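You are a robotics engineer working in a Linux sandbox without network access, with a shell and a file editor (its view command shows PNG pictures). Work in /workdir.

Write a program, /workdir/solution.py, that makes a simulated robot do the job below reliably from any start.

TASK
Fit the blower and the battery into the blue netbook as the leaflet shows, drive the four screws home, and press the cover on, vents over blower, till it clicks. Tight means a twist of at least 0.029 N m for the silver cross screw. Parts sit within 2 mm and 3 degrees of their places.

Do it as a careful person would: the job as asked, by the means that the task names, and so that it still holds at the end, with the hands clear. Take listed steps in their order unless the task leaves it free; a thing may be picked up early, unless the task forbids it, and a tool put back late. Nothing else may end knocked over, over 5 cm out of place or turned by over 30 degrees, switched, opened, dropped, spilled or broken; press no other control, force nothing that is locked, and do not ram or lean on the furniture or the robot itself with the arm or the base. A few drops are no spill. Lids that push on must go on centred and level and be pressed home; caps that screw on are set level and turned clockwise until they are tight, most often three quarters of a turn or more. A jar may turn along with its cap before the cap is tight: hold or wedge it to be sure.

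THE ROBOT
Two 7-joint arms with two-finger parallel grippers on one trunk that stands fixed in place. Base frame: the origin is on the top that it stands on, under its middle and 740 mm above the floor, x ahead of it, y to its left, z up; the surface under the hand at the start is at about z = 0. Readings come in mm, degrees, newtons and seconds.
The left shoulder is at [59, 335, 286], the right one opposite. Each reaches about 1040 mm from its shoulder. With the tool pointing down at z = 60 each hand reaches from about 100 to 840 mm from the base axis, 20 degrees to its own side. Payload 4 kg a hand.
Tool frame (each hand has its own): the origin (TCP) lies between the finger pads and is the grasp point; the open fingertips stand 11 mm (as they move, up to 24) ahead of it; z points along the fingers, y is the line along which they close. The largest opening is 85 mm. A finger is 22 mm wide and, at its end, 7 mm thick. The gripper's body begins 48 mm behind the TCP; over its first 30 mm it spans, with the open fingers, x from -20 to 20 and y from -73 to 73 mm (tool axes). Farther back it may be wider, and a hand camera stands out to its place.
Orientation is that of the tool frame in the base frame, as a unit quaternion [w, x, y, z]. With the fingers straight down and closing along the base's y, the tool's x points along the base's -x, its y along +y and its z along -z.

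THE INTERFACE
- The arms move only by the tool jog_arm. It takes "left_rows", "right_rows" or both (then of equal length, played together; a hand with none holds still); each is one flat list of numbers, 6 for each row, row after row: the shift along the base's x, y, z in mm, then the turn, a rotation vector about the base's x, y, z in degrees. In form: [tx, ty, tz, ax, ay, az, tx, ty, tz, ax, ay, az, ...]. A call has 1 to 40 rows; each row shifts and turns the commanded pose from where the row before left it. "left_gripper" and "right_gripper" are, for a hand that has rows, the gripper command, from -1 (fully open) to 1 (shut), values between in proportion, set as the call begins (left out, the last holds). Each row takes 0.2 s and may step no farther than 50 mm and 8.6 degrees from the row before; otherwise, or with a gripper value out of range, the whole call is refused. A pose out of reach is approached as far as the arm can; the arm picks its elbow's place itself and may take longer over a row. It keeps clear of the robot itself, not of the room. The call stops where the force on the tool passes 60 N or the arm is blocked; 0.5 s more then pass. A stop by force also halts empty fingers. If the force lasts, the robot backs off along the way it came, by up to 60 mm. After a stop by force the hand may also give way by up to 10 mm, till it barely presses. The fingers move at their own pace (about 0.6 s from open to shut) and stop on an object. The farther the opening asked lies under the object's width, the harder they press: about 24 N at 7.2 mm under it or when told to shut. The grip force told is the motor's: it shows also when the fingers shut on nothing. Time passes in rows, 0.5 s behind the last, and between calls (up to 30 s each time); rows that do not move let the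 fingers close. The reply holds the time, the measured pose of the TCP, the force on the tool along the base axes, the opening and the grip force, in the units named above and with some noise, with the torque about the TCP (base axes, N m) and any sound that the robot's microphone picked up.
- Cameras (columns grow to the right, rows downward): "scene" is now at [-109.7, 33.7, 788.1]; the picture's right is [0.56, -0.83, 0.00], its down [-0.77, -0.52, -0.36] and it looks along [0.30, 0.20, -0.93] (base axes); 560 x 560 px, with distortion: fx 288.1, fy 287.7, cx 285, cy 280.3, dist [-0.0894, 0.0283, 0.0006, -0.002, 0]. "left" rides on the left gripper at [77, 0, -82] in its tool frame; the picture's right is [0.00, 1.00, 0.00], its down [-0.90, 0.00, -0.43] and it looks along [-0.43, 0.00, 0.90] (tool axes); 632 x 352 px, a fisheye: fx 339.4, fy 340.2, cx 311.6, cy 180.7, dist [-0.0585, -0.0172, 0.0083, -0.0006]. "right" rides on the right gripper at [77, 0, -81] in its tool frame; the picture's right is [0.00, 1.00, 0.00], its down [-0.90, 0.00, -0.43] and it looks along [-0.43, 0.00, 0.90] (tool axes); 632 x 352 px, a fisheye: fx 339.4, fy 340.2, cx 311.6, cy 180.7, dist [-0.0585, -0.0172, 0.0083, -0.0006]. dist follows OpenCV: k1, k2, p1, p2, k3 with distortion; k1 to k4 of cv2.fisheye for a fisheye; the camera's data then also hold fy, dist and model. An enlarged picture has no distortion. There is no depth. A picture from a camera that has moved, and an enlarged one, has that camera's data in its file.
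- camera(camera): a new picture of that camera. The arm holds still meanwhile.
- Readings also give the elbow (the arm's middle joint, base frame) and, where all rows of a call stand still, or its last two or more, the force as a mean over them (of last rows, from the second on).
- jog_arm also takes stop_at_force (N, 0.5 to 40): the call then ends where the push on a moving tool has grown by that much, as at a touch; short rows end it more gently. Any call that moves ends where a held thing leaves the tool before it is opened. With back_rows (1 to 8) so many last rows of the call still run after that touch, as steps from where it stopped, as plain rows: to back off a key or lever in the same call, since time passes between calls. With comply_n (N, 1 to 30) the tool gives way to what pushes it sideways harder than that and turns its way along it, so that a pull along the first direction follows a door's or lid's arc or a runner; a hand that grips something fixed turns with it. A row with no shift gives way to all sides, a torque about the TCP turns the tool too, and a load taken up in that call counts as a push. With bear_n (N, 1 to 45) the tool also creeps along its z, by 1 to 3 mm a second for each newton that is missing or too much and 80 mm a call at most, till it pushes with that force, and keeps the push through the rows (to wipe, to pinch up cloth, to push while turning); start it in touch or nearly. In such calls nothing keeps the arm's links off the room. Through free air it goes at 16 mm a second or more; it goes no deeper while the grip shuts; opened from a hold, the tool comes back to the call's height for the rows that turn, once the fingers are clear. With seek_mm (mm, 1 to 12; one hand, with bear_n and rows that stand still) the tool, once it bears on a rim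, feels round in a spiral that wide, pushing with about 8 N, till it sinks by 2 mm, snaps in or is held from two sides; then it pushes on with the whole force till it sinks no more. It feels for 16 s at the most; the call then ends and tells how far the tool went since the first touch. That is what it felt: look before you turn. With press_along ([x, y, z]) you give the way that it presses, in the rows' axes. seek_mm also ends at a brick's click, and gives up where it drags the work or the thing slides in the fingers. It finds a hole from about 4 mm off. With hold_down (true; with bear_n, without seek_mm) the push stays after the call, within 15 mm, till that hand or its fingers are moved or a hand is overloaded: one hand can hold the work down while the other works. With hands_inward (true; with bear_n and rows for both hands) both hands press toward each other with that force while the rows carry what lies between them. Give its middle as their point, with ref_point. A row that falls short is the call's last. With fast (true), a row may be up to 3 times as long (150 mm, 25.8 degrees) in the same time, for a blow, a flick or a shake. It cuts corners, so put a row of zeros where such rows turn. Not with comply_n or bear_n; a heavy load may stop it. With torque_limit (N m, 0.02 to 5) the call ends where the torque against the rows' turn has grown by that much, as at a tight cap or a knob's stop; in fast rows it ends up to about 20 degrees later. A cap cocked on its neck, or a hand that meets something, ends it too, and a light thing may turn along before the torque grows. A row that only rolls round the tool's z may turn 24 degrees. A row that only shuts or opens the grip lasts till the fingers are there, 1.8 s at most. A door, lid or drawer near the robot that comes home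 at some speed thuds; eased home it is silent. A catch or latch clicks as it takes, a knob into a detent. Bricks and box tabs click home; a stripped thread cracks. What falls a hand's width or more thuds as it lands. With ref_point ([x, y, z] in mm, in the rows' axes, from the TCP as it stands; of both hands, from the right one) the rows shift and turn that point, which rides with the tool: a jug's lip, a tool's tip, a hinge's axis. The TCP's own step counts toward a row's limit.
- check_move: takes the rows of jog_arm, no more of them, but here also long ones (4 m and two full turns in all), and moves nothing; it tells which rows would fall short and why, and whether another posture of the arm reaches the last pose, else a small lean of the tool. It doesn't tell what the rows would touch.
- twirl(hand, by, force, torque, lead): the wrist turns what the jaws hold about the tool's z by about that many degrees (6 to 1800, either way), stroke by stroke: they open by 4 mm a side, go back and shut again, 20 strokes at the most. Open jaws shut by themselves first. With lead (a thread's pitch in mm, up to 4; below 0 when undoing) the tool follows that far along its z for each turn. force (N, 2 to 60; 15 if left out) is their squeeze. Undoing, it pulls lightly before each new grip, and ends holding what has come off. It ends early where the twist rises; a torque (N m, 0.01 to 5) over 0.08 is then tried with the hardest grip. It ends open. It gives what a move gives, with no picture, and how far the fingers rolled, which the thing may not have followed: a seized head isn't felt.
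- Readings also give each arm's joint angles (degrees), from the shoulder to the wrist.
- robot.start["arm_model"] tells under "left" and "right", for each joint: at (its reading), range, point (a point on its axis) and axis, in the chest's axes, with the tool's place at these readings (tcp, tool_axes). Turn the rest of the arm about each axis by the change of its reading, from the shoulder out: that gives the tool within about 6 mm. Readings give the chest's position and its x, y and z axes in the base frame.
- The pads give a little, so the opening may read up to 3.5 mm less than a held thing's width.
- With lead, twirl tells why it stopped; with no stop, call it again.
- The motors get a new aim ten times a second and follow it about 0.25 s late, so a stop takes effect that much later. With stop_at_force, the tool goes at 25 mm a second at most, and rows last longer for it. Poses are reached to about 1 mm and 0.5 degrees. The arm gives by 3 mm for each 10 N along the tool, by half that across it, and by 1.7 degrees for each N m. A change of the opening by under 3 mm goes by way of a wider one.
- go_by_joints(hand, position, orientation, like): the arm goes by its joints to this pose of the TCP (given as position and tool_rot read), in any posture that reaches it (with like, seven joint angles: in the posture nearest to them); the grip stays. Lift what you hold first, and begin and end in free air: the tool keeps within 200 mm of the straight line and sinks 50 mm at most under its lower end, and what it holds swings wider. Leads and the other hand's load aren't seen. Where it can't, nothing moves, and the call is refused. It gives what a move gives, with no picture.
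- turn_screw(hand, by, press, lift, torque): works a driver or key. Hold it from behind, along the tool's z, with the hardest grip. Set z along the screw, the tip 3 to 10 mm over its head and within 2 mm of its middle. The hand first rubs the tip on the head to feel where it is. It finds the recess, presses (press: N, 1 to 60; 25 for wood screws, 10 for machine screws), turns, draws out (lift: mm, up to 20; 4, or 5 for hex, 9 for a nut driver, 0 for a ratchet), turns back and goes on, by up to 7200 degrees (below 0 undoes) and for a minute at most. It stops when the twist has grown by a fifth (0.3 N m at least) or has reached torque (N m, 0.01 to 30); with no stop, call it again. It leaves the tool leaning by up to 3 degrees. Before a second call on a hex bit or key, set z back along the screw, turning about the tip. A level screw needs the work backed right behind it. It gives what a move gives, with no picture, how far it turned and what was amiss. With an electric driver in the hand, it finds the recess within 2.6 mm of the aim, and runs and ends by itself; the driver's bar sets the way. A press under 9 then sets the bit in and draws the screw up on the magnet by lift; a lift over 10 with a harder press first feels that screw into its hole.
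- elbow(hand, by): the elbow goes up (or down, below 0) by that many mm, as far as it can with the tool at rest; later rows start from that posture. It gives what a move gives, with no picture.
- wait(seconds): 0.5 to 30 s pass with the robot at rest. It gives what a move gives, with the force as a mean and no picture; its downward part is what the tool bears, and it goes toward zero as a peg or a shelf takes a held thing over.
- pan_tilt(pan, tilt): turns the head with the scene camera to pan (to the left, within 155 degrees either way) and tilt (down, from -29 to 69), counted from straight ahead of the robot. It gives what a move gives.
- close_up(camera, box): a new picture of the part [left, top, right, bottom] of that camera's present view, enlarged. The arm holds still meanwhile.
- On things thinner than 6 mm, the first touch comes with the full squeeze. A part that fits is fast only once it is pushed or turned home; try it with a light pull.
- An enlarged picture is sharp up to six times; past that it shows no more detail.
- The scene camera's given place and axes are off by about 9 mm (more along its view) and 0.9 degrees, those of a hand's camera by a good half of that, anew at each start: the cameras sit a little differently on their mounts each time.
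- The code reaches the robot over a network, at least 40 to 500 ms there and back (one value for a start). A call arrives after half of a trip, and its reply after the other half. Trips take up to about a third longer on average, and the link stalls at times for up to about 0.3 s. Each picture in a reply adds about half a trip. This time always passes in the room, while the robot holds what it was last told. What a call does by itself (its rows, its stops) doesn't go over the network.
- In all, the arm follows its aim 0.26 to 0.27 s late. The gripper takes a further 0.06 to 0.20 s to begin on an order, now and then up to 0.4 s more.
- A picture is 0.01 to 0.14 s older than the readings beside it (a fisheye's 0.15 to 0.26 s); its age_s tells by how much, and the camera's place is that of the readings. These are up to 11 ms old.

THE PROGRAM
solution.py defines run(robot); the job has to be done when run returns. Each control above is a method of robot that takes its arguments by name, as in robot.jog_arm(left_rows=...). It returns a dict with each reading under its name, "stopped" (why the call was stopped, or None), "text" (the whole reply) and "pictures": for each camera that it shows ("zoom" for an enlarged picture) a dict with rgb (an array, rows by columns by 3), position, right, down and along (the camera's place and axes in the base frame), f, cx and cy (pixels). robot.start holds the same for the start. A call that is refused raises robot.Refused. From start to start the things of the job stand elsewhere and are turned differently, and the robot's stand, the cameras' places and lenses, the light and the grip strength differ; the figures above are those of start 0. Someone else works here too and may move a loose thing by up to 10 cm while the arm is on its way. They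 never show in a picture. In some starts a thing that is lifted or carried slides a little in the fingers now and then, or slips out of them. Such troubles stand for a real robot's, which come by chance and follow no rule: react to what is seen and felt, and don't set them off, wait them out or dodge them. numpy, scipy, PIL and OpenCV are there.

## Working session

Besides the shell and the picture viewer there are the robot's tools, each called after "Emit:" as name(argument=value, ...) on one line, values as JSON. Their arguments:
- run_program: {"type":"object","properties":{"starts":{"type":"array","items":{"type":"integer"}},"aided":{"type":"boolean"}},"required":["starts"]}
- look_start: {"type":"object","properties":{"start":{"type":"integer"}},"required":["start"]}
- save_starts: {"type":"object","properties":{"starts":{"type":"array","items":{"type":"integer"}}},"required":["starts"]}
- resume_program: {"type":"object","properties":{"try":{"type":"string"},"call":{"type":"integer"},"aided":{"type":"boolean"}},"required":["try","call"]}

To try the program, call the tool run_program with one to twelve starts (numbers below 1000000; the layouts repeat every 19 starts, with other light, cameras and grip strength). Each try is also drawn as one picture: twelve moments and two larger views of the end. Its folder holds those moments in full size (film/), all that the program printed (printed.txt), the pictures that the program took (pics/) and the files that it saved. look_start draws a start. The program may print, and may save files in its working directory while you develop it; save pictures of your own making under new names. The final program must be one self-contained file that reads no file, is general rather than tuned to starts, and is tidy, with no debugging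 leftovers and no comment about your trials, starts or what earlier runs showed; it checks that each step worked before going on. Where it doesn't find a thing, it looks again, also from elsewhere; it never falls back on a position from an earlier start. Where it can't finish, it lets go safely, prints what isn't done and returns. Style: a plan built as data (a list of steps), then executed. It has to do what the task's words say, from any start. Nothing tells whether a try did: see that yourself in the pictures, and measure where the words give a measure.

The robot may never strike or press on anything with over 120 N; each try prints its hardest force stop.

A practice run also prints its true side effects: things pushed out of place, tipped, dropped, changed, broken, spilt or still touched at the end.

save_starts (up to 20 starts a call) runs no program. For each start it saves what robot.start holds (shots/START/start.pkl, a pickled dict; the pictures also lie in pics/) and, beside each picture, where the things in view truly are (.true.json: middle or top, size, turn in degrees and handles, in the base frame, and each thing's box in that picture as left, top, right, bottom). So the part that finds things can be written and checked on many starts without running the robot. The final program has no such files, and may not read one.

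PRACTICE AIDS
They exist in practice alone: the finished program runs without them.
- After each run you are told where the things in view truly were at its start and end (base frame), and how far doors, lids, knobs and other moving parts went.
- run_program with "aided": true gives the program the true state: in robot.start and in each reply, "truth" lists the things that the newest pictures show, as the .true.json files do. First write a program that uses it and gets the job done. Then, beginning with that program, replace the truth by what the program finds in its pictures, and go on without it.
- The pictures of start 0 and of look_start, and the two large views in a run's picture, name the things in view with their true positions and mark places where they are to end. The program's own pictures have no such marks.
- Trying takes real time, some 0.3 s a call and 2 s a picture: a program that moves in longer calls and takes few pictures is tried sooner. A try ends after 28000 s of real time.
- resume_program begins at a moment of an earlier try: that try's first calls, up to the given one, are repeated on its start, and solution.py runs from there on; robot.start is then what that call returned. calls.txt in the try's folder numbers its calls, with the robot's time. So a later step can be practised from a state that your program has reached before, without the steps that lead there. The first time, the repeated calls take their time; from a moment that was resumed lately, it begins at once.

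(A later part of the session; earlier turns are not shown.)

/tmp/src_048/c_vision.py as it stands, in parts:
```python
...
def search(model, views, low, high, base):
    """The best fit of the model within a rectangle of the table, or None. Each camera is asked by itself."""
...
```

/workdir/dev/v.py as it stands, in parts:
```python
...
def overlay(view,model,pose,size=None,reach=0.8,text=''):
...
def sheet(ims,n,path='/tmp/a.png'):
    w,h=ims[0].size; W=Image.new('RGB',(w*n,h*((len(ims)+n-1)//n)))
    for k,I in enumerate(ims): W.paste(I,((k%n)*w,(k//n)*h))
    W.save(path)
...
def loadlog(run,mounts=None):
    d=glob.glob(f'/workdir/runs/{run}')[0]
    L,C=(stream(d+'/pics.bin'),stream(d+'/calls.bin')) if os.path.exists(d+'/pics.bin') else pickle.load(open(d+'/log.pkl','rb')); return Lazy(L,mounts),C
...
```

```bash
cd /workdir; grep -n "DRIVER_REST\|^RIM\|COLLAR_END\|HANDLE_END" src/b_models.py; for s in 121 128 131 130 126; do echo == $s; grep -n "standing_driver\|TROUBLE\|TRUE screwdriver\|TRUE.*driver" runs/056_start$s/trace.txt | cut -c1-190 | head -40; done; cat dev/pv.py dev/v.py
```

```text
153:HANDLE_END, COLLAR_END = 39.7, 22.3
155:DRIVER = Model([Part(disc(0, 0, 8.5), HANDLE_END, GREEN, GREENER), *HANDLE_BODY], level=128, spacing=0.7, round_=True)
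156:COLLAR = Model([Part(disc(0, 0, 5.1), COLLAR_END, BLACK, DARKER), Part(disc(0, 0, 5.2), 39, BLACK, None, 23.1), *HANDLE_BODY],
168:RIM, DRIVER_REST = 39.0, 6.0
== 121
54:[93 p33 t164]    TRUE green cross screwdriver [361.0, 137.0, 30.0] -68.0 102 
57:[94 p33 t164] TROUBLE Trouble('test drop')
60:[94 p33 t165]    TRUE green cross screwdriver [363.0, 138.0, 27.0] -64.0 105 
74:[111 p37 t199]    TRUE green cross screwdriver [361.0, 143.0, 26.0] -65.0 105 
76:[112 p37 t200]    TRUE green cross screwdriver [361.0, 144.0, 32.0] -65.0 104 
80:[123 p37 t231]    TRUE green cross screwdriver [338.0, 539.0, 11.0] -77.0 90 
88:[133 p38 t252]    TRUE green cross screwdriver [337.0, 539.0, 16.0] -76.0 90 
90:[134 p38 t253]    TRUE green cross screwdriver [336.0, 539.0, 75.0] -76.0 90 
92:[135 p38 t255]    TRUE green cross screwdriver [307.0, 372.0, 86.0] -127.0 79 
93:[136 p38 t257]    TRUE green cross screwdriver [199.0, 266.0, 90.0] 177.0 66 
94:[137 p38 t260]    TRUE green cross screwdriver [336.0, -26.0, 160.0] 161.0 56 
97:[140 p39 t266]    TRUE green cross screwdriver [337.0, 28.0, 104.0] 31.0 53 
127:[168 p43 t319]    TRUE green cross screwdriver [291.0, 49.0, 41.0] -1.0 98 
131:[169 p43 t319] TROUBLE Trouble('test drop')
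135:[169 p43 t320]    TRUE green cross screwdriver [242.0, 58.0, 27.0] 99.0 106 
145:[184 p46 t350]    TRUE green cross screwdriver [242.0, 58.0, 34.0] 96.0 105 
147:[185 p46 t351]    TRUE green cross screwdriver [242.0, 57.0, 92.0] 96.0 105 
149:[186 p46 t353]    TRUE green cross screwdriver [216.0, 3.0, 83.0] -71.0 84 
150:[187 p46 t356]    TRUE green cross screwdriver [361.0, -56.0, 164.0] -32.0 58 
152:[190 p47 t362]    TRUE green cross screwdriver [319.0, -22.0, 92.0] 45.0 60 
167:[201 p48 t401]    TRUE green cross screwdriver [424.0, -12.0, 163.0] 87.0 58 
195:[226 p53 t449]    TRUE green cross screwdriver [378.0, -12.0, 70.0] 62.0 1 
206:[233 p54 t460]    TRUE green cross screwdriver [352.0, -33.0, 78.0] 13.0 37 
209:[234 p54 t460] TROUBLE Trouble('test drop')
213:[242 p56 t468]   standing_driver -> None
214:[242 p56 t468] TROUBLE Trouble('the screwdriver is not in its foot') at check_foot < recover
225:[267 p64 t508] TROUBLE Trouble('the screwdriver is not in sight') at locate < sight < retrieve_driver
236:[292 p72 t551] TROUBLE Trouble('the screwdriver is not in sight') at locate < sight < retrieve_driver
283:[389 p120 t722] TROUBLE Trouble('the screwdriver is not in sight') at locate < sight < retrieve_driver
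312:[451 p149 t827] TROUBLE Trouble('the screwdriver is not in sight') at locate < sight < retrieve_driver
341:[512 p178 t930] TROUBLE Trouble('the screwdriver is not in sight') at locate < sight < retrieve_driver
406:[645 p247 t1164] TROUBLE Trouble('the screwdriver is not in sight') at locate < sight < retrieve_driver
417:[670 p255 t1205] TROUBLE Trouble('the screwdriver is not in sight') at locate < sight < retrieve_driver
446:[730 p282 t1313] TROUBLE Trouble('the screwdriver is not in sight') at locate < sight < retrieve_driver
457:[754 p290 t1352] TROUBLE Trouble('the screwdriver is not in sight') at locate < sight < retrieve_driver
468:[778 p298 t1390] TROUBLE Trouble('the screwdriver is not in sight') at locate < sight < retrieve_driver
479:[802 p306 t1430] TROUBLE Trouble('the screwdriver is not in sight') at locate < sight < retrieve_driver
490:[826 p314 t1468] TROUBLE Trouble('the screwdriver is not in sight') at locate < sight < retrieve_driver
501:[850 p322 t1507] TROUBLE Trouble('the screwdriver is not in sight') at locate < sight < retrieve_driver
512:[875 p330 t1546] TROUBLE Trouble('the screwdriver is not in sight') at locate < sight < retrieve_driver
== 128
56:[95 p33 t219]    TRUE green cross screwdriver [314.0, 64.0, 37.0] -13.0 115 
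59:[96 p33 t219] TROUBLE Trouble('test drop')
62:[96 p33 t222]    TRUE green cross screwdriver [284.0, 20.0, 11.0] -88.0 90 
82:[120 p37 t272]    TRUE green cross screwdriver [283.0, 24.0, 10.0] -81.0 89 
84:[121 p37 t274]    TRUE green cross screwdriver [282.0, 23.0, 16.0] -81.0 89 
86:[122 p37 t275]    TRUE green cross screwdriver [282.0, 23.0, 74.0] -81.0 89 
88:[123 p37 t278]    TRUE green cross screwdriver [291.0, -145.0, 154.0] -113.0 43 
90:[126 p38 t282]    TRUE green cross screwdriver [292.0, -145.0, 176.0] -113.0 43 
91:[127 p38 t286]    TRUE green cross screwdriver [261.0, -60.0, 114.0] -101.0 36 
121:[158 p42 t361]    TRUE green cross screwdriver [298.0, 146.0, 23.0] -89.0 90 
124:[159 p42 t361] TROUBLE Trouble('test drop')
138:[179 p47 t407]    TRUE green cross screwdriver [298.0, 146.0, 28.0] -13.0 90 
140:[180 p47 t409]    TRUE green cross screwdriver [298.0, 146.0, 87.0] -23.0 90 
142:[181 p47 t412]    TRUE green cross screwdriver [350.0, 63.0, 130.0] -67.0 62 
143:[182 p47 t416]    TRUE green cross screwdriver [355.0, -95.0, 162.0] -93.0 58 
145:[185 p48 t422]    TRUE green cross screwdriver [249.0, -144.0, 94.0] -67.0 35 
182:[217 p53 t494]    TRUE green cross screwdriver [259.0, -66.0, 37.0] -38.0 94 
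185:[218 p53 t494] TROUBLE Trouble('test drop')
190:[226 p55 t506]   standing_driver -> None
191:[226 p55 t506] TROUBLE Trouble('the screwdriver is not in its foot') at check_foot < recover
205:[243 p59 t553]    TRUE green cross screwdriver [259.0, -66.0, 42.0] -38.0 94 
207:[244 p59 t555]    TRUE green cross screwdriver [258.0, -66.0, 100.0] -38.0 94 
209:[245 p59 t557]    TRUE green cross screwdriver [301.0, -99.0, 101.0] 93.0 65 
210:[246 p59 t560]    TRUE green cross screwdriver [355.0, -120.0, 155.0] 71.0 38 
214:[249 p60 t568]    TRUE green cross screwdriver [337.0, -123.0, 136.0] 134.0 61 
215:[250 p60 t572]    TRUE green cross screwdriver [321.0, -117.0, 124.0] -120.0 61 
253:[282 p65 t647]    TRUE green cross screwdriver [296.0, -147.0, 13.0] -54.0 92 
256:[283 p65 t647] TROUBLE Trouble('test drop')
260:[291 p67 t658]   standing_driver -> None
261:[291 p67 t658] TROUBLE Trouble('the screwdriver is not in its foot') at check_foot < recover
273:[311 p70 t718]    TRUE green cross screwdriver [296.0, -147.0, 18.0] -54.0 92 
275:[312 p70 t720]    TRUE green cross screwdriver [297.0, -147.0, 76.0] -54.0 92 
277:[313 p70 t723]    TRUE green cross screwdriver [290.0, -65.0, 162.0] -51.0 57 
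279:[316 p71 t730]    TRUE green cross screwdriver [329.0, 3.0, 112.0] -155.0 56 
292:[323 p72 t756]    TRUE green cross screwdriver [310.0, -103.0, 70.0] 90.0 1 
317:[350 p76 t808]    TRUE green cross screwdriver [295.0, -79.0, 80.0] 70.0 31 
320:[351 p76 t808] TROUBLE Trouble('test drop')
324:[359 p78 t819]   standing_driver -> [6.8, -10.4, 20.5, 123.2, 33.9]
327:[365 p80 t830]   standing_driver -> [6.2, -9.9, 20.0, 122.0, 31.6]
331:[371 p82 t843]   standing_driver -> [6.3, -9.9, 20.0, 122.5, 31.6]
== 131
48:[73 p28 t135]    TRUE green cross screwdriver [336.0, -48.0, 70.0] -71.0 1 
49:[73 p28 t135]    TRUE screwdriver foot [335.0, -48.0, 20.0] -70.0 0 
61:[82 p29 t147]    TRUE green cross screwdriver [343.0, -79.0, 79.0] -72.0 35 
64:[83 p29 t147] TROUBLE Trouble('test drop')
69:[91 p31 t156]   standing_driver -> None
70:[91 p31 t156] TROUBLE Trouble('the screwdriver is not in its foot') at check_foot < recover
99:[152 p60 t266] TROUBLE Trouble('the screwdriver is not in sight') at locate < sight < retrieve_driver
128:[211 p87 t373] TROUBLE Trouble('the screwdriver is not in sight') at locate < sight < retrieve_driver
157:[272 p116 t488] TROUBLE Trouble('the screwdriver is not in sight') at locate < sight < retrieve_driver
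204:[367 p164 t671] TROUBLE Trouble('the screwdriver is not in sight') at locate < sight < retrieve_driver
233:[428 p193 t784] TROUBLE Trouble('the screwdriver is not in sight') at locate < sight < retrieve_driver
262:[489 p222 t898] TROUBLE Trouble('the screwdriver is not in sight') at locate < sight < retrieve_driver
291:[548 p249 t1008] TROUBLE Trouble('the screwdriver is not in sight') at locate < sight < retrieve_driver
302:[572 p257 t1051] TROUBLE Trouble('the screwdriver is not in sight') at locate < sight < retrieve_driver
313:[596 p265 t1095] TROUBLE Trouble('the screwdriver is not in sight') at locate < sight < retrieve_driver
324:[620 p273 t1138] TROUBLE Trouble('the screwdriver is not in sight') at locate < sight < retrieve_driver
335:[644 p281 t1181] TROUBLE Trouble('the screwdriver is not in sight') at locate < sight < retrieve_driver
346:[668 p289 t1225] TROUBLE Trouble('the screwdriver is not in sight') at locate < sight < retrieve_driver
357:[692 p297 t1268] TROUBLE Trouble('the screwdriver is not in sight') at locate < sight < retrieve_driver
368:[716 p305 t1312] TROUBLE Trouble('the screwdriver is not in sight') at locate < sight < retrieve_driver
379:[740 p313 t1356] TROUBLE Trouble('the screwdriver is not in sight') at locate < sight < retrieve_driver
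390:[764 p321 t1400] TROUBLE Trouble('the screwdriver is not in sight') at locate < sight < retrieve_driver
401:[788 p329 t1443] TROUBLE Trouble('the screwdriver is not in sight') at locate < sight < retrieve_driver
412:[812 p337 t1486] TROUBLE Trouble('the screwdriver is not in sight') at locate < sight < retrieve_driver
423:[836 p345 t1529] TROUBLE Trouble('the screwdriver is not in sight') at locate < sight < retrieve_driver
434:[860 p353 t1572] TROUBLE Trouble('the screwdriver is not in sight') at locate < sight < retrieve_driver
== 130
54:[84 p30 t150]    TRUE green cross screwdriver [349.0, 37.0, 70.0] -118.0 2 
55:[84 p30 t150]    TRUE screwdriver foot [350.0, 37.0, 20.0] -117.0 0 
67:[93 p31 t160]    TRUE green cross screwdriver [404.0, 59.0, 28.0] -67.0 106 
70:[94 p31 t160] TROUBLE Trouble('test drop')
74:[102 p33 t167]   standing_driver -> None
75:[102 p33 t167] TROUBLE Trouble('the screwdriver is not in its foot') at check_foot < recover
94:[140 p42 t246]    TRUE green cross screwdriver [404.0, 61.0, 32.0] -64.0 106 
96:[141 p42 t247]    TRUE green cross screwdriver [403.0, 61.0, 91.0] -64.0 106 
98:[142 p42 t250]    TRUE green cross screwdriver [340.0, -3.0, 177.0] -81.0 76 
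100:[145 p43 t252]    TRUE green cross screwdriver [342.0, -2.0, 189.0] -81.0 76 
101:[146 p43 t256]    TRUE green cross screwdriver [272.0, 86.0, 100.0] -67.0 66 
120:[167 p46 t309]   standing_driver -> [0.0, 0.0, 6.0, 0.0, 0.0]
128:[176 p48 t327]   standing_driver -> None
129:[176 p48 t327] TROUBLE Trouble('the screwdriver is not in its foot')
193:[312 p117 t574]    TRUE green cross screwdriver [324.0, 55.0, 13.0] -98.0 92 
196:[316 p118 t578] TROUBLE Trouble('the screwdriver is not in sight') at locate < sight < retrieve_driver
207:[330 p120 t617]    TRUE green cross screwdriver [325.0, 56.0, 18.0] -98.0 92 
209:[331 p120 t618]    TRUE green cross screwdriver [325.0, 56.0, 76.0] -98.0 92 
211:[332 p120 t621]    TRUE green cross screwdriver [386.0, 27.0, 157.0] 144.0 45 
213:[335 p121 t629]    TRUE green cross screwdriver [347.0, 2.0, 123.0] -59.0 69 
243:[364 p125 t703]    TRUE green cross screwdriver [32.0, 220.0, 13.0] -2.0 90 
247:[365 p125 t703] TROUBLE Trouble('test drop')
250:[365 p125 t704]    TRUE green cross screwdriver [-60.0, 239.0, 11.0] 169.0 90 
279:[423 p150 t804]    TRUE green cross screwdriver [-60.0, 238.0, 16.0] 169.0 90 
281:[424 p150 t805]    TRUE green cross screwdriver [-59.0, 238.0, 73.0] 168.0 90 
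283:[425 p150 t810]    TRUE green cross screwdriver [-61.0, 233.0, 154.0] 168.0 90 
284:[426 p150 t812]    TRUE green cross screwdriver [13.0, 166.0, 119.0] -114.0 76 
285:[427 p150 t814]    TRUE green cross screwdriver [123.0, 141.0, 105.0] -47.0 68 
286:[428 p150 t817]    TRUE green cross screwdriver [341.0, -16.0, 157.0] -56.0 58 
288:[431 p151 t822]    TRUE green cross screwdriver [273.0, 63.0, 82.0] -31.0 50 
325:[463 p156 t873]    TRUE green cross screwdriver [327.0, 5.0, 80.0] -24.0 30 
328:[464 p156 t873] TROUBLE Trouble('test drop')
332:[472 p158 t881]   standing_driver -> [6.3, 10.2, 20.2, -121.8, 32.7]
335:[478 p160 t889]   standing_driver -> [5.7, 9.8, 19.8, -120.1, 30.6]
339:[484 p162 t897]   standing_driver -> [6.1, 9.4, 19.7, -122.7, 30.2]
349:[495 p163 t918]    TRUE green cross screwdriver [326.0, 5.0, 139.0] -25.0 29 
393:[539 p171 t994]    TRUE green cross screwdriver [340.0, 92.0, 37.0] -178.0 94 
396:[540 p171 t994] TROUBLE Trouble('test drop')
400:[548 p173 t1001]   standing_driver -> None
401:[548 p173 t1001] TROUBLE Trouble('the screwdriver is not in its foot') at check_foot < recover
== 126
64:[99 p34 t208]    TRUE green cross screwdriver [349.0, -91.0, 10.0] 100.0 88 
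67:[100 p34 t208] TROUBLE Trouble('test drop')
71:[108 p36 t218]   standing_driver -> None
72:[108 p36 t218] TROUBLE Trouble('the screwdriver is not in its foot') at check_foot < recover
84:[125 p39 t266]    TRUE green cross screwdriver [348.0, -91.0, 15.0] 99.0 90 
86:[126 p39 t267]    TRUE green cross screwdriver [348.0, -91.0, 74.0] 99.0 90 
88:[127 p39 t270]    TRUE green cross screwdriver [389.0, -65.0, 98.0] 131.0 79 
89:[128 p39 t273]    TRUE green cross screwdriver [366.0, -102.0, 157.0] 147.0 46 
91:[131 p40 t279]    TRUE green cross screwdriver [417.0, -73.0, 122.0] 57.0 47 
129:[162 p45 t344]    TRUE green cross screwdriver [315.0, -116.0, 11.0] -9.0 90 
132:[163 p45 t344] TROUBLE Trouble('test drop')
136:[171 p47 t353]   standing_driver -> None
137:[171 p47 t353] TROUBLE Trouble('the screwdriver is not in its foot') at check_foot < recover
149:[189 p50 t393]    TRUE green cross screwdriver [316.0, -115.0, 16.0] -9.0 90 
151:[190 p50 t395]    TRUE green cross screwdriver [316.0, -115.0, 74.0] -9.0 90 
153:[191 p50 t396]    TRUE green cross screwdriver [317.0, -115.0, 99.0] -9.0 90 
155:[192 p50 t399]    TRUE green cross screwdriver [433.0, -149.0, 95.0] -4.0 78 
156:[193 p50 t401]    TRUE green cross screwdriver [541.0, -228.0, 11.0] -26.0 90 
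157:[194 p50 t401] TROUBLE Trouble('the held thing slipped out of the fingers') at command < _cmded < go < hop < hop < travel < face < face < view_of < locate < stow_driver < retrieve_driver
159:[194 p50 t403]    TRUE green cross screwdriver [545.0, -230.0, 11.0] 67.0 90 
171:[211 p53 t441]    TRUE green cross screwdriver [545.0, -230.0, 16.0] -19.0 90 
173:[212 p53 t443]    TRUE green cross screwdriver [545.0, -230.0, 73.0] -8.0 90 
175:[213 p53 t445]    TRUE green cross screwdriver [544.0, -185.0, 109.0] 39.0 69 
176:[214 p53 t448]    TRUE green cross screwdriver [413.0, -173.0, 166.0] 29.0 68 
178:[217 p54 t453]    TRUE green cross screwdriver [404.0, -103.0, 113.0] 27.0 31 
207:[244 p58 t506]    TRUE green cross screwdriver [308.0, 109.0, 49.0] 16.0 53 
210:[245 p58 t506] TROUBLE Trouble('test drop')
213:[245 p58 t510]    TRUE green cross screwdriver [294.0, 113.0, 21.0] 56.0 84 
223:[260 p61 t541]    TRUE green cross screwdriver [294.0, 114.0, 26.0] 56.0 84 
225:[261 p61 t543]    TRUE green cross screwdriver [295.0, 114.0, 85.0] 56.0 84 
227:[262 p61 t546]    TRUE green cross screwdriver [357.0, -189.0, 154.0] 16.0 43 
229:[265 p62 t552]    TRUE green cross screwdriver [334.0, -103.0, 91.0] 39.0 34 
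266:[298 p67 t616]    TRUE green cross screwdriver [373.0, -172.0, 80.0] 42.0 29 
269:[299 p67 t616] TROUBLE Trouble('test drop')
273:[307 p69 t625]   standing_driver -> [2.4, 10.8, 19.6, -102.4, 29.6]
276:[313 p71 t635]   standing_driver -> [1.5, 11.2, 19.8, -97.6, 30.4]
280:[319 p73 t646]   standing_driver -> [1.5, 11.2, 19.8, -97.8, 30.5]
292:[332 p74 t674]    TRUE green cross screwdriver [374.0, -174.0, 138.0] 39.0 30 
294:[333 p74 t676]    TRUE green cross screwdriver [330.0, -146.0, 150.0] 38.0 27 
308:[345 p76 t702]    TRUE green cross screwdriver [336.0, -168.0, 150.0] 68.0 27 
from v import *
# pv.py run size ncols idx...
V,C=loadlog(sys.argv[1]); size=int(sys.argv[2])
ims=[]
for i in sys.argv[4:]:
    v=V[int(i)]; I=overlay(v,None,None,size,text=f'{i} {v.tag}'); ims.append(I)
sheet(ims,int(sys.argv[3]))
import sys,pickle,glob,numpy as np,cv2,time
from PIL import Image,ImageDraw
for f in sorted(glob.glob('/workdir/src/[a-y]_*.py')): exec(compile(open(f).read(),f,'exec'))
np.set_printoptions(precision=2,suppress=True,linewidth=170)
def qpose(p,q):
    T=np.eye(4); T[:3,:3]=Rotation.from_quat([q[1],q[2],q[3],q[0]]).as_matrix(); T[:3,3]=p; return T
MOUNT={'left':np.zeros(6),'right':np.zeros(6),'scene':np.zeros(6)}
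def oldview(p):
    if p['cam']=='scene':
        c=np.eye(4); c[:3,3]=p['position']; return View(p,c,MOUNT['scene'])
    T=qpose(p['tcp'],p['quat']); v=View(p,T@flat(77.2,0,-81.4),MOUNT[p['cam']]); v.tool=T; return v
def load(r): return pickle.load(open(f'/workdir/runs/{r}_start3/log.pkl','rb'))
def overlay(view,model,pose,size=None,reach=0.8,text=''):
    im=(255*(view.rgb/255)**0.7); im[view.clear==0]*=(1,0.6,0.6); k=2
    I=Image.fromarray(im.astype(np.uint8)).resize((im.shape[1]*k,)*2,Image.BICUBIC); d=ImageDraw.Draw(I)
    if model is not None:
      m=match_edges(model,pose,view,reach)
      for u,f,o in zip(view.pixels(apply(pose,m.points)),m.found,m.offsets):
        x,y=(u+0.5)*k; d.ellipse([x-2,y-2,x+2,y+2],fill=(0,255,0) if f and abs(o)<1 else (255,0,0))
    if size: I=I.resize((size,size),Image.LANCZOS)
    ImageDraw.Draw(I).text((3,3),text,fill=(255,255,0))
    return I
def sheet(ims,n,path='/tmp/a.png'):
    w,h=ims[0].size; W=Image.new('RGB',(w*n,h*((len(ims)+n-1)//n)))
    for k,I in enumerate(ims): W.paste(I,((k%n)*w,(k//n)*h))
    W.save(path)
def show(T): return np.r_[T[:3,3],yaw_of(T),tilt_of(T)]
class Lazy:
    def __init__(s,L,mounts): s.L,s.mounts=L,mounts
    def __len__(s): return len(s.L)
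    def __getitem__(s,i):
        if isinstance(i,slice): return [s[k] for k in range(len(s.L))[i]]
        d=s.L[i]; v=View.__new__(View); v.__dict__.update(d); v.index=i
        v.rgb=cv2.imdecode(np.frombuffer(d['rgb'],np.uint8),1).astype(np.float32); v.clear=cv2.imdecode(np.frombuffer(d['clear'],np.uint8),0)
        if s.mounts is not None: v.mount=s.mounts[d['cam']]
        return v
import os
def stream(path):
    f=open(path,'rb'); out=[]
    try:
        while f.peek(1): out.append(pickle.load(f))
    except Exception: pass
    return out
def loadlog(run,mounts=None):
    d=glob.glob(f'/workdir/runs/{run}')[0]
    L,C=(stream(d+'/pics.bin'),stream(d+'/calls.bin')) if os.path.exists(d+'/pics.bin') else pickle.load(open(d+'/log.pkl','rb')); return Lazy(L,mounts),C
def truth_of(V,name):
    T=[]
    for v in V:
        for t in v.truth or []:
            if t['name']==name and not any(np.linalg.norm(np.subtract(t['centre'],u['centre']))<3 for u in T): T.append(t)
    return T
```

```bash
cd /workdir/dev; cat > t1.py <<'E'
from v import *
ims=[]
for run,i in (('056_start121',55),('056_start131',30),('056_start128',77),('056_start128',79),('056_start128',81),('056_start130',45),('056_start130',47),('056_start126',68)):
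    V,C=loadlog(run); v=V[i]
    ims.append(overlay(v,None,None,400,text=f'{run} {i} {v.tag}'))
sheet(ims,4)
E
python3 t1.py; sed -n 325,345p ../runs/056_start128/trace.txt | cut -c1-200; sed -n 100,132p ../runs/056_start130/trace.txt | cut -c1-220
```

```text
[359 p78 t819] STEP 18 pick up the fallen screwdriver | screws [('ST', 127.2, 103.8, 0.0), ('ST', 138.9, -73.3, 0.0), ('ST', 468.5, -119.5, 0.0), ('ST', 116.6, -125.1, 0.0)] {}
[362 p79 t824]   search FOOT [p78] -> Fit([311.1, -102.4, 0.0, 0.0, 0.0] 0.82 1.00)
[365 p80 t830]   standing_driver -> [6.2, -9.9, 20.0, 122.0, 31.6]
[365 p80 t830]   best_grasp screwdriver -> Grasp(right [0.0, 0.0, 106.0, 180.0, 0.0] [71.0, 35.0, 0.0, 109.0, 28.0, 60.0, 32.0] 12)
[365 p80 t830]   best_grasp screwdriver -> Grasp(right [0.0, 0.0, 106.0, 180.0, 0.0] [71.0, 35.0, 0.0, 109.0, 28.0, 60.0, 32.0] 12)
[368 p81 t837]   search FOOT [p80] -> Fit([310.9, -102.5, 0.0, -0.3, 0.0] 0.80 1.00)
[371 p82 t843]   standing_driver -> [6.3, -9.9, 20.0, 122.5, 31.6]
[371 p82 t843]   best_grasp screwdriver -> Grasp(right [0.0, 0.0, 106.0, 180.0, 0.0] [71.0, 35.0, 0.0, 109.0, 28.0, 60.0, 32.0] 12)
[372 p82 t847]   jog {'right_gripper': 0.17370892018779338} [382.6, -173.7, 227.3, 135.3, 160.1] j3,7 [1.0, 132.0] open 35.8 [0.0, 0.2, 0.0] [-0.04, 0.01, -0.02] 
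[376 p83 t856]   fit_lying FOOT [p80 p82] -> Fit([310.9, -102.4, 0.0, -0.4, 0.0] 0.88 1.00)
[376 p83 t856]   measure FOOT [p82] -> Fit([310.9, -102.4, 0.0, -0.4, 0.0] 0.91 0.87)
[378 p83 t863]   lower_fingers screwdriver [287.4, -65.4, 110.3, 122.5, 148.4] -> True
[379 p83 t864]   jog {'right_gripper': 1.0} [287.3, -65.1, 110.4, 122.3, 148.4] j3,7 [2.0, 33.0] open 21.2 [0.2, 0.2, -0.8] [0.0, -0.01, 0.0] 
[379 p83 t864]   hold screwdriver [-0.3, 0.0, 106.3, -0.2, 179.8] -> None
[379 p83 t866]    TRUE green cross screwdriver [296.0, -79.0, 138.0] 72.0 31 
[380 p83 t866]   take screwdriver -> True
[383 p84 t870]   search FOOT [p83] -> Fit([310.9, -102.5, 0.0, 2.8, 0.0] 0.86 1.00)
[386 p85 t878]   measure DRIVER [p84] -> Fit([309.7, -103.2, 64.0, 0.2, 0.7] 0.78 0.55)
[386 p85 t878]   measure COLLAR [p84] -> Fit([305.0, -103.8, 65.4, 0.1, 7.6] 0.71 0.44)
[386 p85 t878]   measure COLLAR [p84] -> Fit([310.7, -102.9, 63.8, 0.2, 0.9] 0.80 0.61)
[386 p85 t878]   measure COLLAR [p84] -> Fit([310.7, -102.9, 63.8, 0.2, 0.9] 0.80 0.61)
[145 p43 t252]    TRUE green cross screwdriver [342.0, -2.0, 189.0] -81.0 76 
[146 p43 t256]    TRUE green cross screwdriver [272.0, 86.0, 100.0] -67.0 66 
[151 p44 t262]   measure LYING_DRIVER [p43] -> Fit([367.4, 43.0, 134.3, -152.6, 107.4] 0.37 0.55)
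[151 p44 t262]   measure LYING_DRIVER [p43] -> Fit([363.8, 41.6, 131.6, -154.7, 98.2] 0.40 0.53)
[151 p44 t262]   measure LYING_DRIVER [p43] -> Fit([360.8, 40.0, 124.8, 25.7, 85.7] 0.53 0.54)
[151 p44 t262]   measure LYING_DRIVER [p43] -> Fit([359.3, 39.2, 123.6, 21.8, 81.4] 0.64 0.54)
[151 p44 t262]   measure LYING_DRIVER [p43] -> Fit([356.2, 38.0, 121.9, 27.6, 76.1] 0.55 0.54)
[151 p44 t262]   measure LYING_DRIVER [p43] -> Fit([353.8, 36.8, 119.8, 29.2, 70.9] 0.74 0.54)
[151 p44 t262]   measure LYING_DRIVER [p43] -> Fit([356.6, 38.1, 121.7, 27.4, 75.5] 0.55 0.54)
[151 p44 t262]   measure LYING_DRIVER [p43] -> Fit([356.6, 38.1, 121.6, 27.6, 75.0] 0.55 0.54)
[151 p44 t262]   measure LYING_DRIVER [p43] -> Fit([353.0, 36.4, 118.7, 30.0, 68.1] 0.76 0.55)
[151 p44 t262]   hold screwdriver [87.6, 0.0, 0.9, 0.6, 80.1] -> None
[151 p44 t262]    !! REFUSED go_by_joints go_by_joints was refused: it found no way there; nothing moved left from [88.0, 58.0, -0.0, 104.0, 60.0, 87.0, 16.0] to [88.0, 75.0, -0.0, 96.0, 64.0, 104.0, 8.0] [340.0, 28.0, 1
[154 p44 t268]   feel [353.1, 36.1, 6.0, 0.0, 0.0] 42 -> 33.22
[154 p44 t276]    TRUE silver cross screw [268.0, -31.0, 3.0] -54.0 75 
[155 p44 t276]   jog {'bear_n': 5, 'press_along': [0, 0, -1], 'seek_mm': 4} [353.2, 37.0, 21.2, 30.3, 3.6] j3,7 [2.0, 9.0] open 20.8 [0.3, -0.3, 1.2] [0.03, -0.04, 0.0] stopped in row 5 (left hand): it sank and bears aga
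[155 p44 t296]    TRUE silver cross screw [270.0, -36.0, 3.0] -63.0 75 
[156 p44 t296]   jog {'bear_n': 5, 'press_along': [0, 0, -1], 'seek_mm': 2} [344.5, 34.6, 7.9, 33.9, 10.7] j3,7 [-0.0, 11.0] open 20.8 [0.7, 0.0, 1.1] [-0.02, 0.01, 0.03] stopped in row 5 (left hand): it sank and bears a
[157 p44 t296]   jog {'left_gripper': 0.3004694835680751} [345.4, 33.9, 95.5, 174.2, 90.8] j3,7 [-0.0, 11.0] open 29.9 [0.1, -0.3, 0.4] [0.0, 0.01, -0.01] 
[164 p45 t306]   search FOOT [p44] -> Fit([340.2, 28.5, 0.0, 2.7, 0.0] 0.86 1.00)
[167 p46 t309]   standing_driver -> [0.0, 0.0, 6.0, 0.0, 0.0]
[167 p46 t309] STEP 6 drop test
[167 p46 t309]   best_grasp screwdriver -> Grasp(right [0.0, 0.0, 106.0, -90.0, 0.0] [52.0, 33.0, 0.0, 101.0, -0.0, 46.0, 38.0] -1)
[167 p46 t309]   driving right [237.8, 290.7, 22.0, 0.0, 0.0] -> Driving(Stance([237.8, 290.7, 128.0, -75.0, 0.0] [74.0, 55.0, 0.0, 52.0, -0.0, 73.0, 31.0] 35) 180)
[167 p46 t309]   best_grasp screwdriver -> Grasp(left [0.0, -0.0, 106.0, 90.0, 0.0] [47.0, 29.0, 0.0, 109.0, 0.0, 42.0, 43.0] 5)
[167 p46 t309]   driving left [237.8, 290.7, 22.0, 0.0, 0.0] -> Driving(Stance([245.2, 290.7, 127.8, -165.0, 4.0] [11.0, 6.0, 0.0, 142.0, -1.0, 36.0, -25.0] 14) 180)
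[167 p46 t309]   best_grasp screwdriver -> Grasp(right [0.0, 0.0, 106.0, -90.0, 0.0] [52.0, 33.0, 0.0, 101.0, -0.0, 46.0, 38.0] -1)
[173 p47 t324]   search FOOT [p46] -> Fit([340.7, 28.4, 0.0, -4.5, 0.0] 0.70 1.00)
[176 p48 t327]   standing_driver -> None
[176 p48 t327] TROUBLE Trouble('the screwdriver is not in its foot')
[176 p48 t327] STEP 7 raise the hand clear and empty it | screws [('ST', 146.5, -314.2, 0.0), ('ST', 113.3, 93.0, 0.0), ('ST', 272.5, -25.0, 0.0), ('ST', 88.2, -129.3, 0.0)] {}
[176 p48 t327] STEP 8 pick up the fallen screwdriver | screws [('ST', 146.5, -314.2, 0.0), ('ST', 113.3, 93.0, 0.0), ('ST', 272.5, -25.0, 0.0), ('ST', 88.2, -129.3, 0.0)] {}
[179 p49 t331]   fallen_driver -> None
```

View /tmp/a.png

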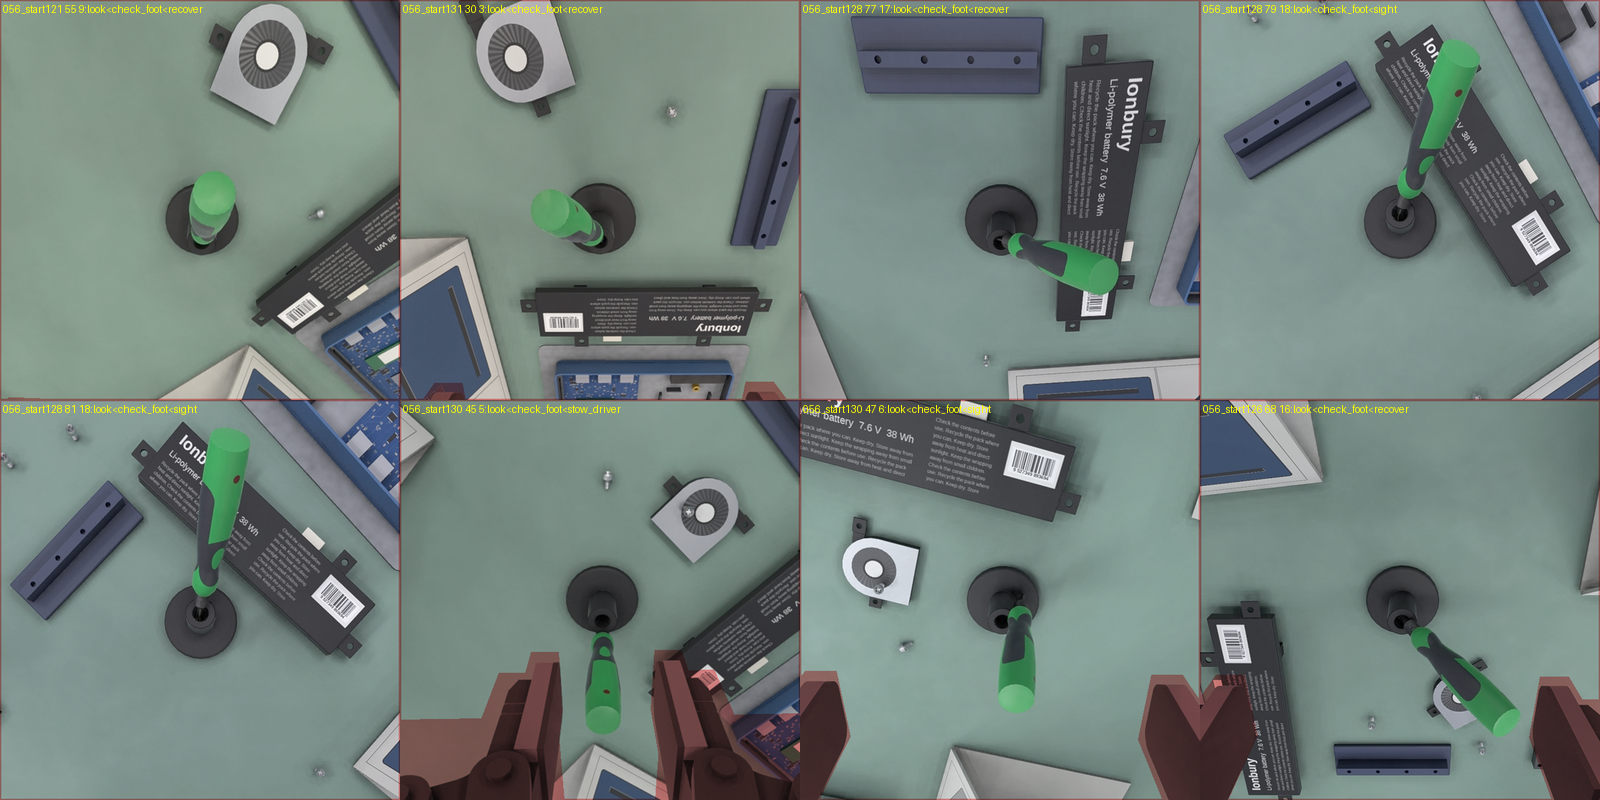

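```bash
cd /workdir/dev; cat > t2.py <<'E'
import re,glob,numpy as np
for f in sorted(glob.glob('/workdir/runs/0[45][0-9]_start*/trace.txt')):
    L=open(f).read().splitlines()
    for i,l in enumerate(L):
        m=re.search(r'feel \[([-\d.]+), ([-\d.]+), 6.0, 0.0, 0.0\] 42 -> ([-\d.]+)',l)
        if m and float(m[3])>4:
            g=np.array([float(m[1]),float(m[2])]); out=[]
            for k in L[i+1:i+9]:
                n=re.search(r"jog \{'bear_n': 5.*?\} \[([-\d.]+), ([-\d.]+), ([-\d.]+), ([-\d.]+), ([-\d.]+)\]",k)
                if n: out.append((round(float(np.linalg.norm(np.array([float(n[1]),float(n[2])])-g)),1),float(n[3]),float(n[5])))
                if 'gripper' in k or 'feel' in k: break
            print(f.split('/')[3],m[3],out)
E
python3 t2.py | tail -70
```

```text
048_start135 26.21 [(2.3, 12.0, 0.4), (2.2, 12.0, 0.5)]
048_start135 6.35 [(0.1, 12.4, 0.3)]
048_start135 26.28 [(2.5, 12.5, 0.8), (2.5, 12.5, 0.9)]
048_start135 12.87 [(3.3, 5.8, 0.8)]
048_start135 20.02 [(2.6, 6.4, 0.8)]
048_start135 22.66 [(2.3, 8.7, 0.1)]
048_start135 26.02 [(1.8, 12.1, 0.3), (2.0, 12.1, 0.6)]
048_start135 26.16 [(1.2, 12.2, 0.4), (1.3, 12.2, 0.6)]
048_start136 13.34 [(0.2, 6.6, 0.3)]
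048_start137 12.94 [(2.5, 6.0, 0.3)]
048_start138 12.61 [(4.7, 5.5, 0.0)]
048_start138 12.65 [(1.9, 5.5, 0.2)]
048_start138 13.14 [(0.6, 6.1, 0.1)]
048_start138 12.49 [(2.8, 5.5, 0.8)]
054_start121 15.52 [(4.0, 8.4, 0.6)]
054_start121 20.71 [(6.1, 13.7, 0.2), (6.0, 13.7, 0.2)]
054_start121 20.77 [(4.5, 13.7, 0.6), (4.4, 13.6, 0.5)]
054_start121 20.58 [(1.7, 13.6, 0.5), (1.5, 13.5, 0.6)]
054_start121 12.21 [(3.5, 5.2, 0.5)]
054_start121 11.76 [(1.3, 4.6, 0.2)]
054_start121 12.62 [(2.7, 6.0, 0.6)]
054_start121 7.93 [(0.3, 13.9, 0.4)]
054_start121 10.81 [(0.5, 16.7, 0.2)]
054_start121 10.55 [(0.8, 16.4, 0.1)]
054_start121 12.46 [(1.6, 5.5, 0.2)]
054_start121 32.46 [(0.6, 18.5, 0.3), (1.2, 5.8, 0.9)]
054_start122 11.46 [(2.0, 4.5, 0.3)]
054_start122 13.02 [(3.4, 5.8, 0.4)]
054_start122 13.09 [(6.9, 15.6, 0.2), (7.0, 15.4, 0.2)]
054_start122 12.73 [(3.5, 11.9, 0.9), (3.0, 10.7, 0.9)]
054_start124 35.56 [(4.3, 18.2, 0.2), (4.9, 16.8, 0.6), (5.1, 16.6, 0.5)]
054_start124 12.48 [(1.3, 17.9, 0.2), (2.0, 17.4, 0.1), (2.3, 17.3, 0.5)]
054_start124 12.40 [(2.9, 5.0, 0.3)]
054_start124 12.64 [(1.7, 5.6, 0.3)]
054_start124 12.94 [(3.7, 5.6, 0.4)]
054_start124 11.72 [(4.0, 4.9, 0.9)]
054_start124 11.92 [(2.4, 4.8, 0.4)]
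054_start124 11.96 [(2.3, 5.1, 0.3)]
054_start124 7.80 [(0.5, 11.7, 0.5)]
054_start124 9.64 [(1.0, 15.6, 0.2)]
054_start124 12.10 [(4.0, 12.5, 0.9), (4.2, 10.9, 1.1)]
056_start121 12.82 [(3.7, 5.7, 0.7)]
056_start121 32.48 [(2.0, 19.2, 0.1), (2.1, 15.5, 0.3), (1.9, 15.5, 0.2)]
056_start121 12.72 [(3.2, 6.0, 1.6)]
056_start126 12.00 [(4.6, 4.8, 0.3)]
056_start126 12.52 [(3.0, 5.6, 0.4)]
056_start126 7.03 [(1.1, 13.0, 0.2)]
056_start126 26.91 [(1.1, 13.2, 0.2), (1.8, 13.0, 0.1)]
056_start126 12.70 [(6.1, 5.5, 0.7)]
056_start126 7.19 [(0.5, 13.1, 0.2)]
056_start126 6.75 [(0.5, 12.8, 0.1)]
056_start126 32.83 [(3.1, 18.8, 0.3), (3.4, 15.7, 0.1), (3.5, 15.5, 0.2)]
056_start126 13.07 [(6.4, 6.3, 1.1)]
056_start126 12.72 [(2.3, 5.8, 0.6)]
056_start128 12.65 [(5.1, 5.2, 0.6)]
056_start128 12.94 [(3.4, 6.1, 0.4)]
056_start128 12.92 [(1.7, 10.6, 0.6), (1.9, 8.1, 0.6)]
056_start128 13.15 [(1.9, 6.4, 1.2)]
056_start128 4.94 [(0.7, 10.9, 0.2)]
056_start128 4.63 [(0.7, 10.6, 0.2)]
056_start128 13.08 [(1.2, 6.0, 0.7)]
056_start130 33.22 [(0.9, 21.2, 3.6), (8.7, 7.9, 10.7)]
056_start130 11.61 [(0.7, 4.6, 0.3)]
056_start130 13.48 [(1.3, 6.3, 0.1)]
056_start130 5.60 [(0.3, 11.5, 0.1)]
056_start130 5.69 [(0.6, 11.7, 0.2)]
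056_start130 12.30 [(4.2, 5.5, 1.2)]
056_start130 13.01 [(2.2, 5.9, 0.2)]
056_start130 6.21 [(0.5, 12.2, 0.2)]
056_start130 6.14 [(0.4, 12.1, 0.2)]
```

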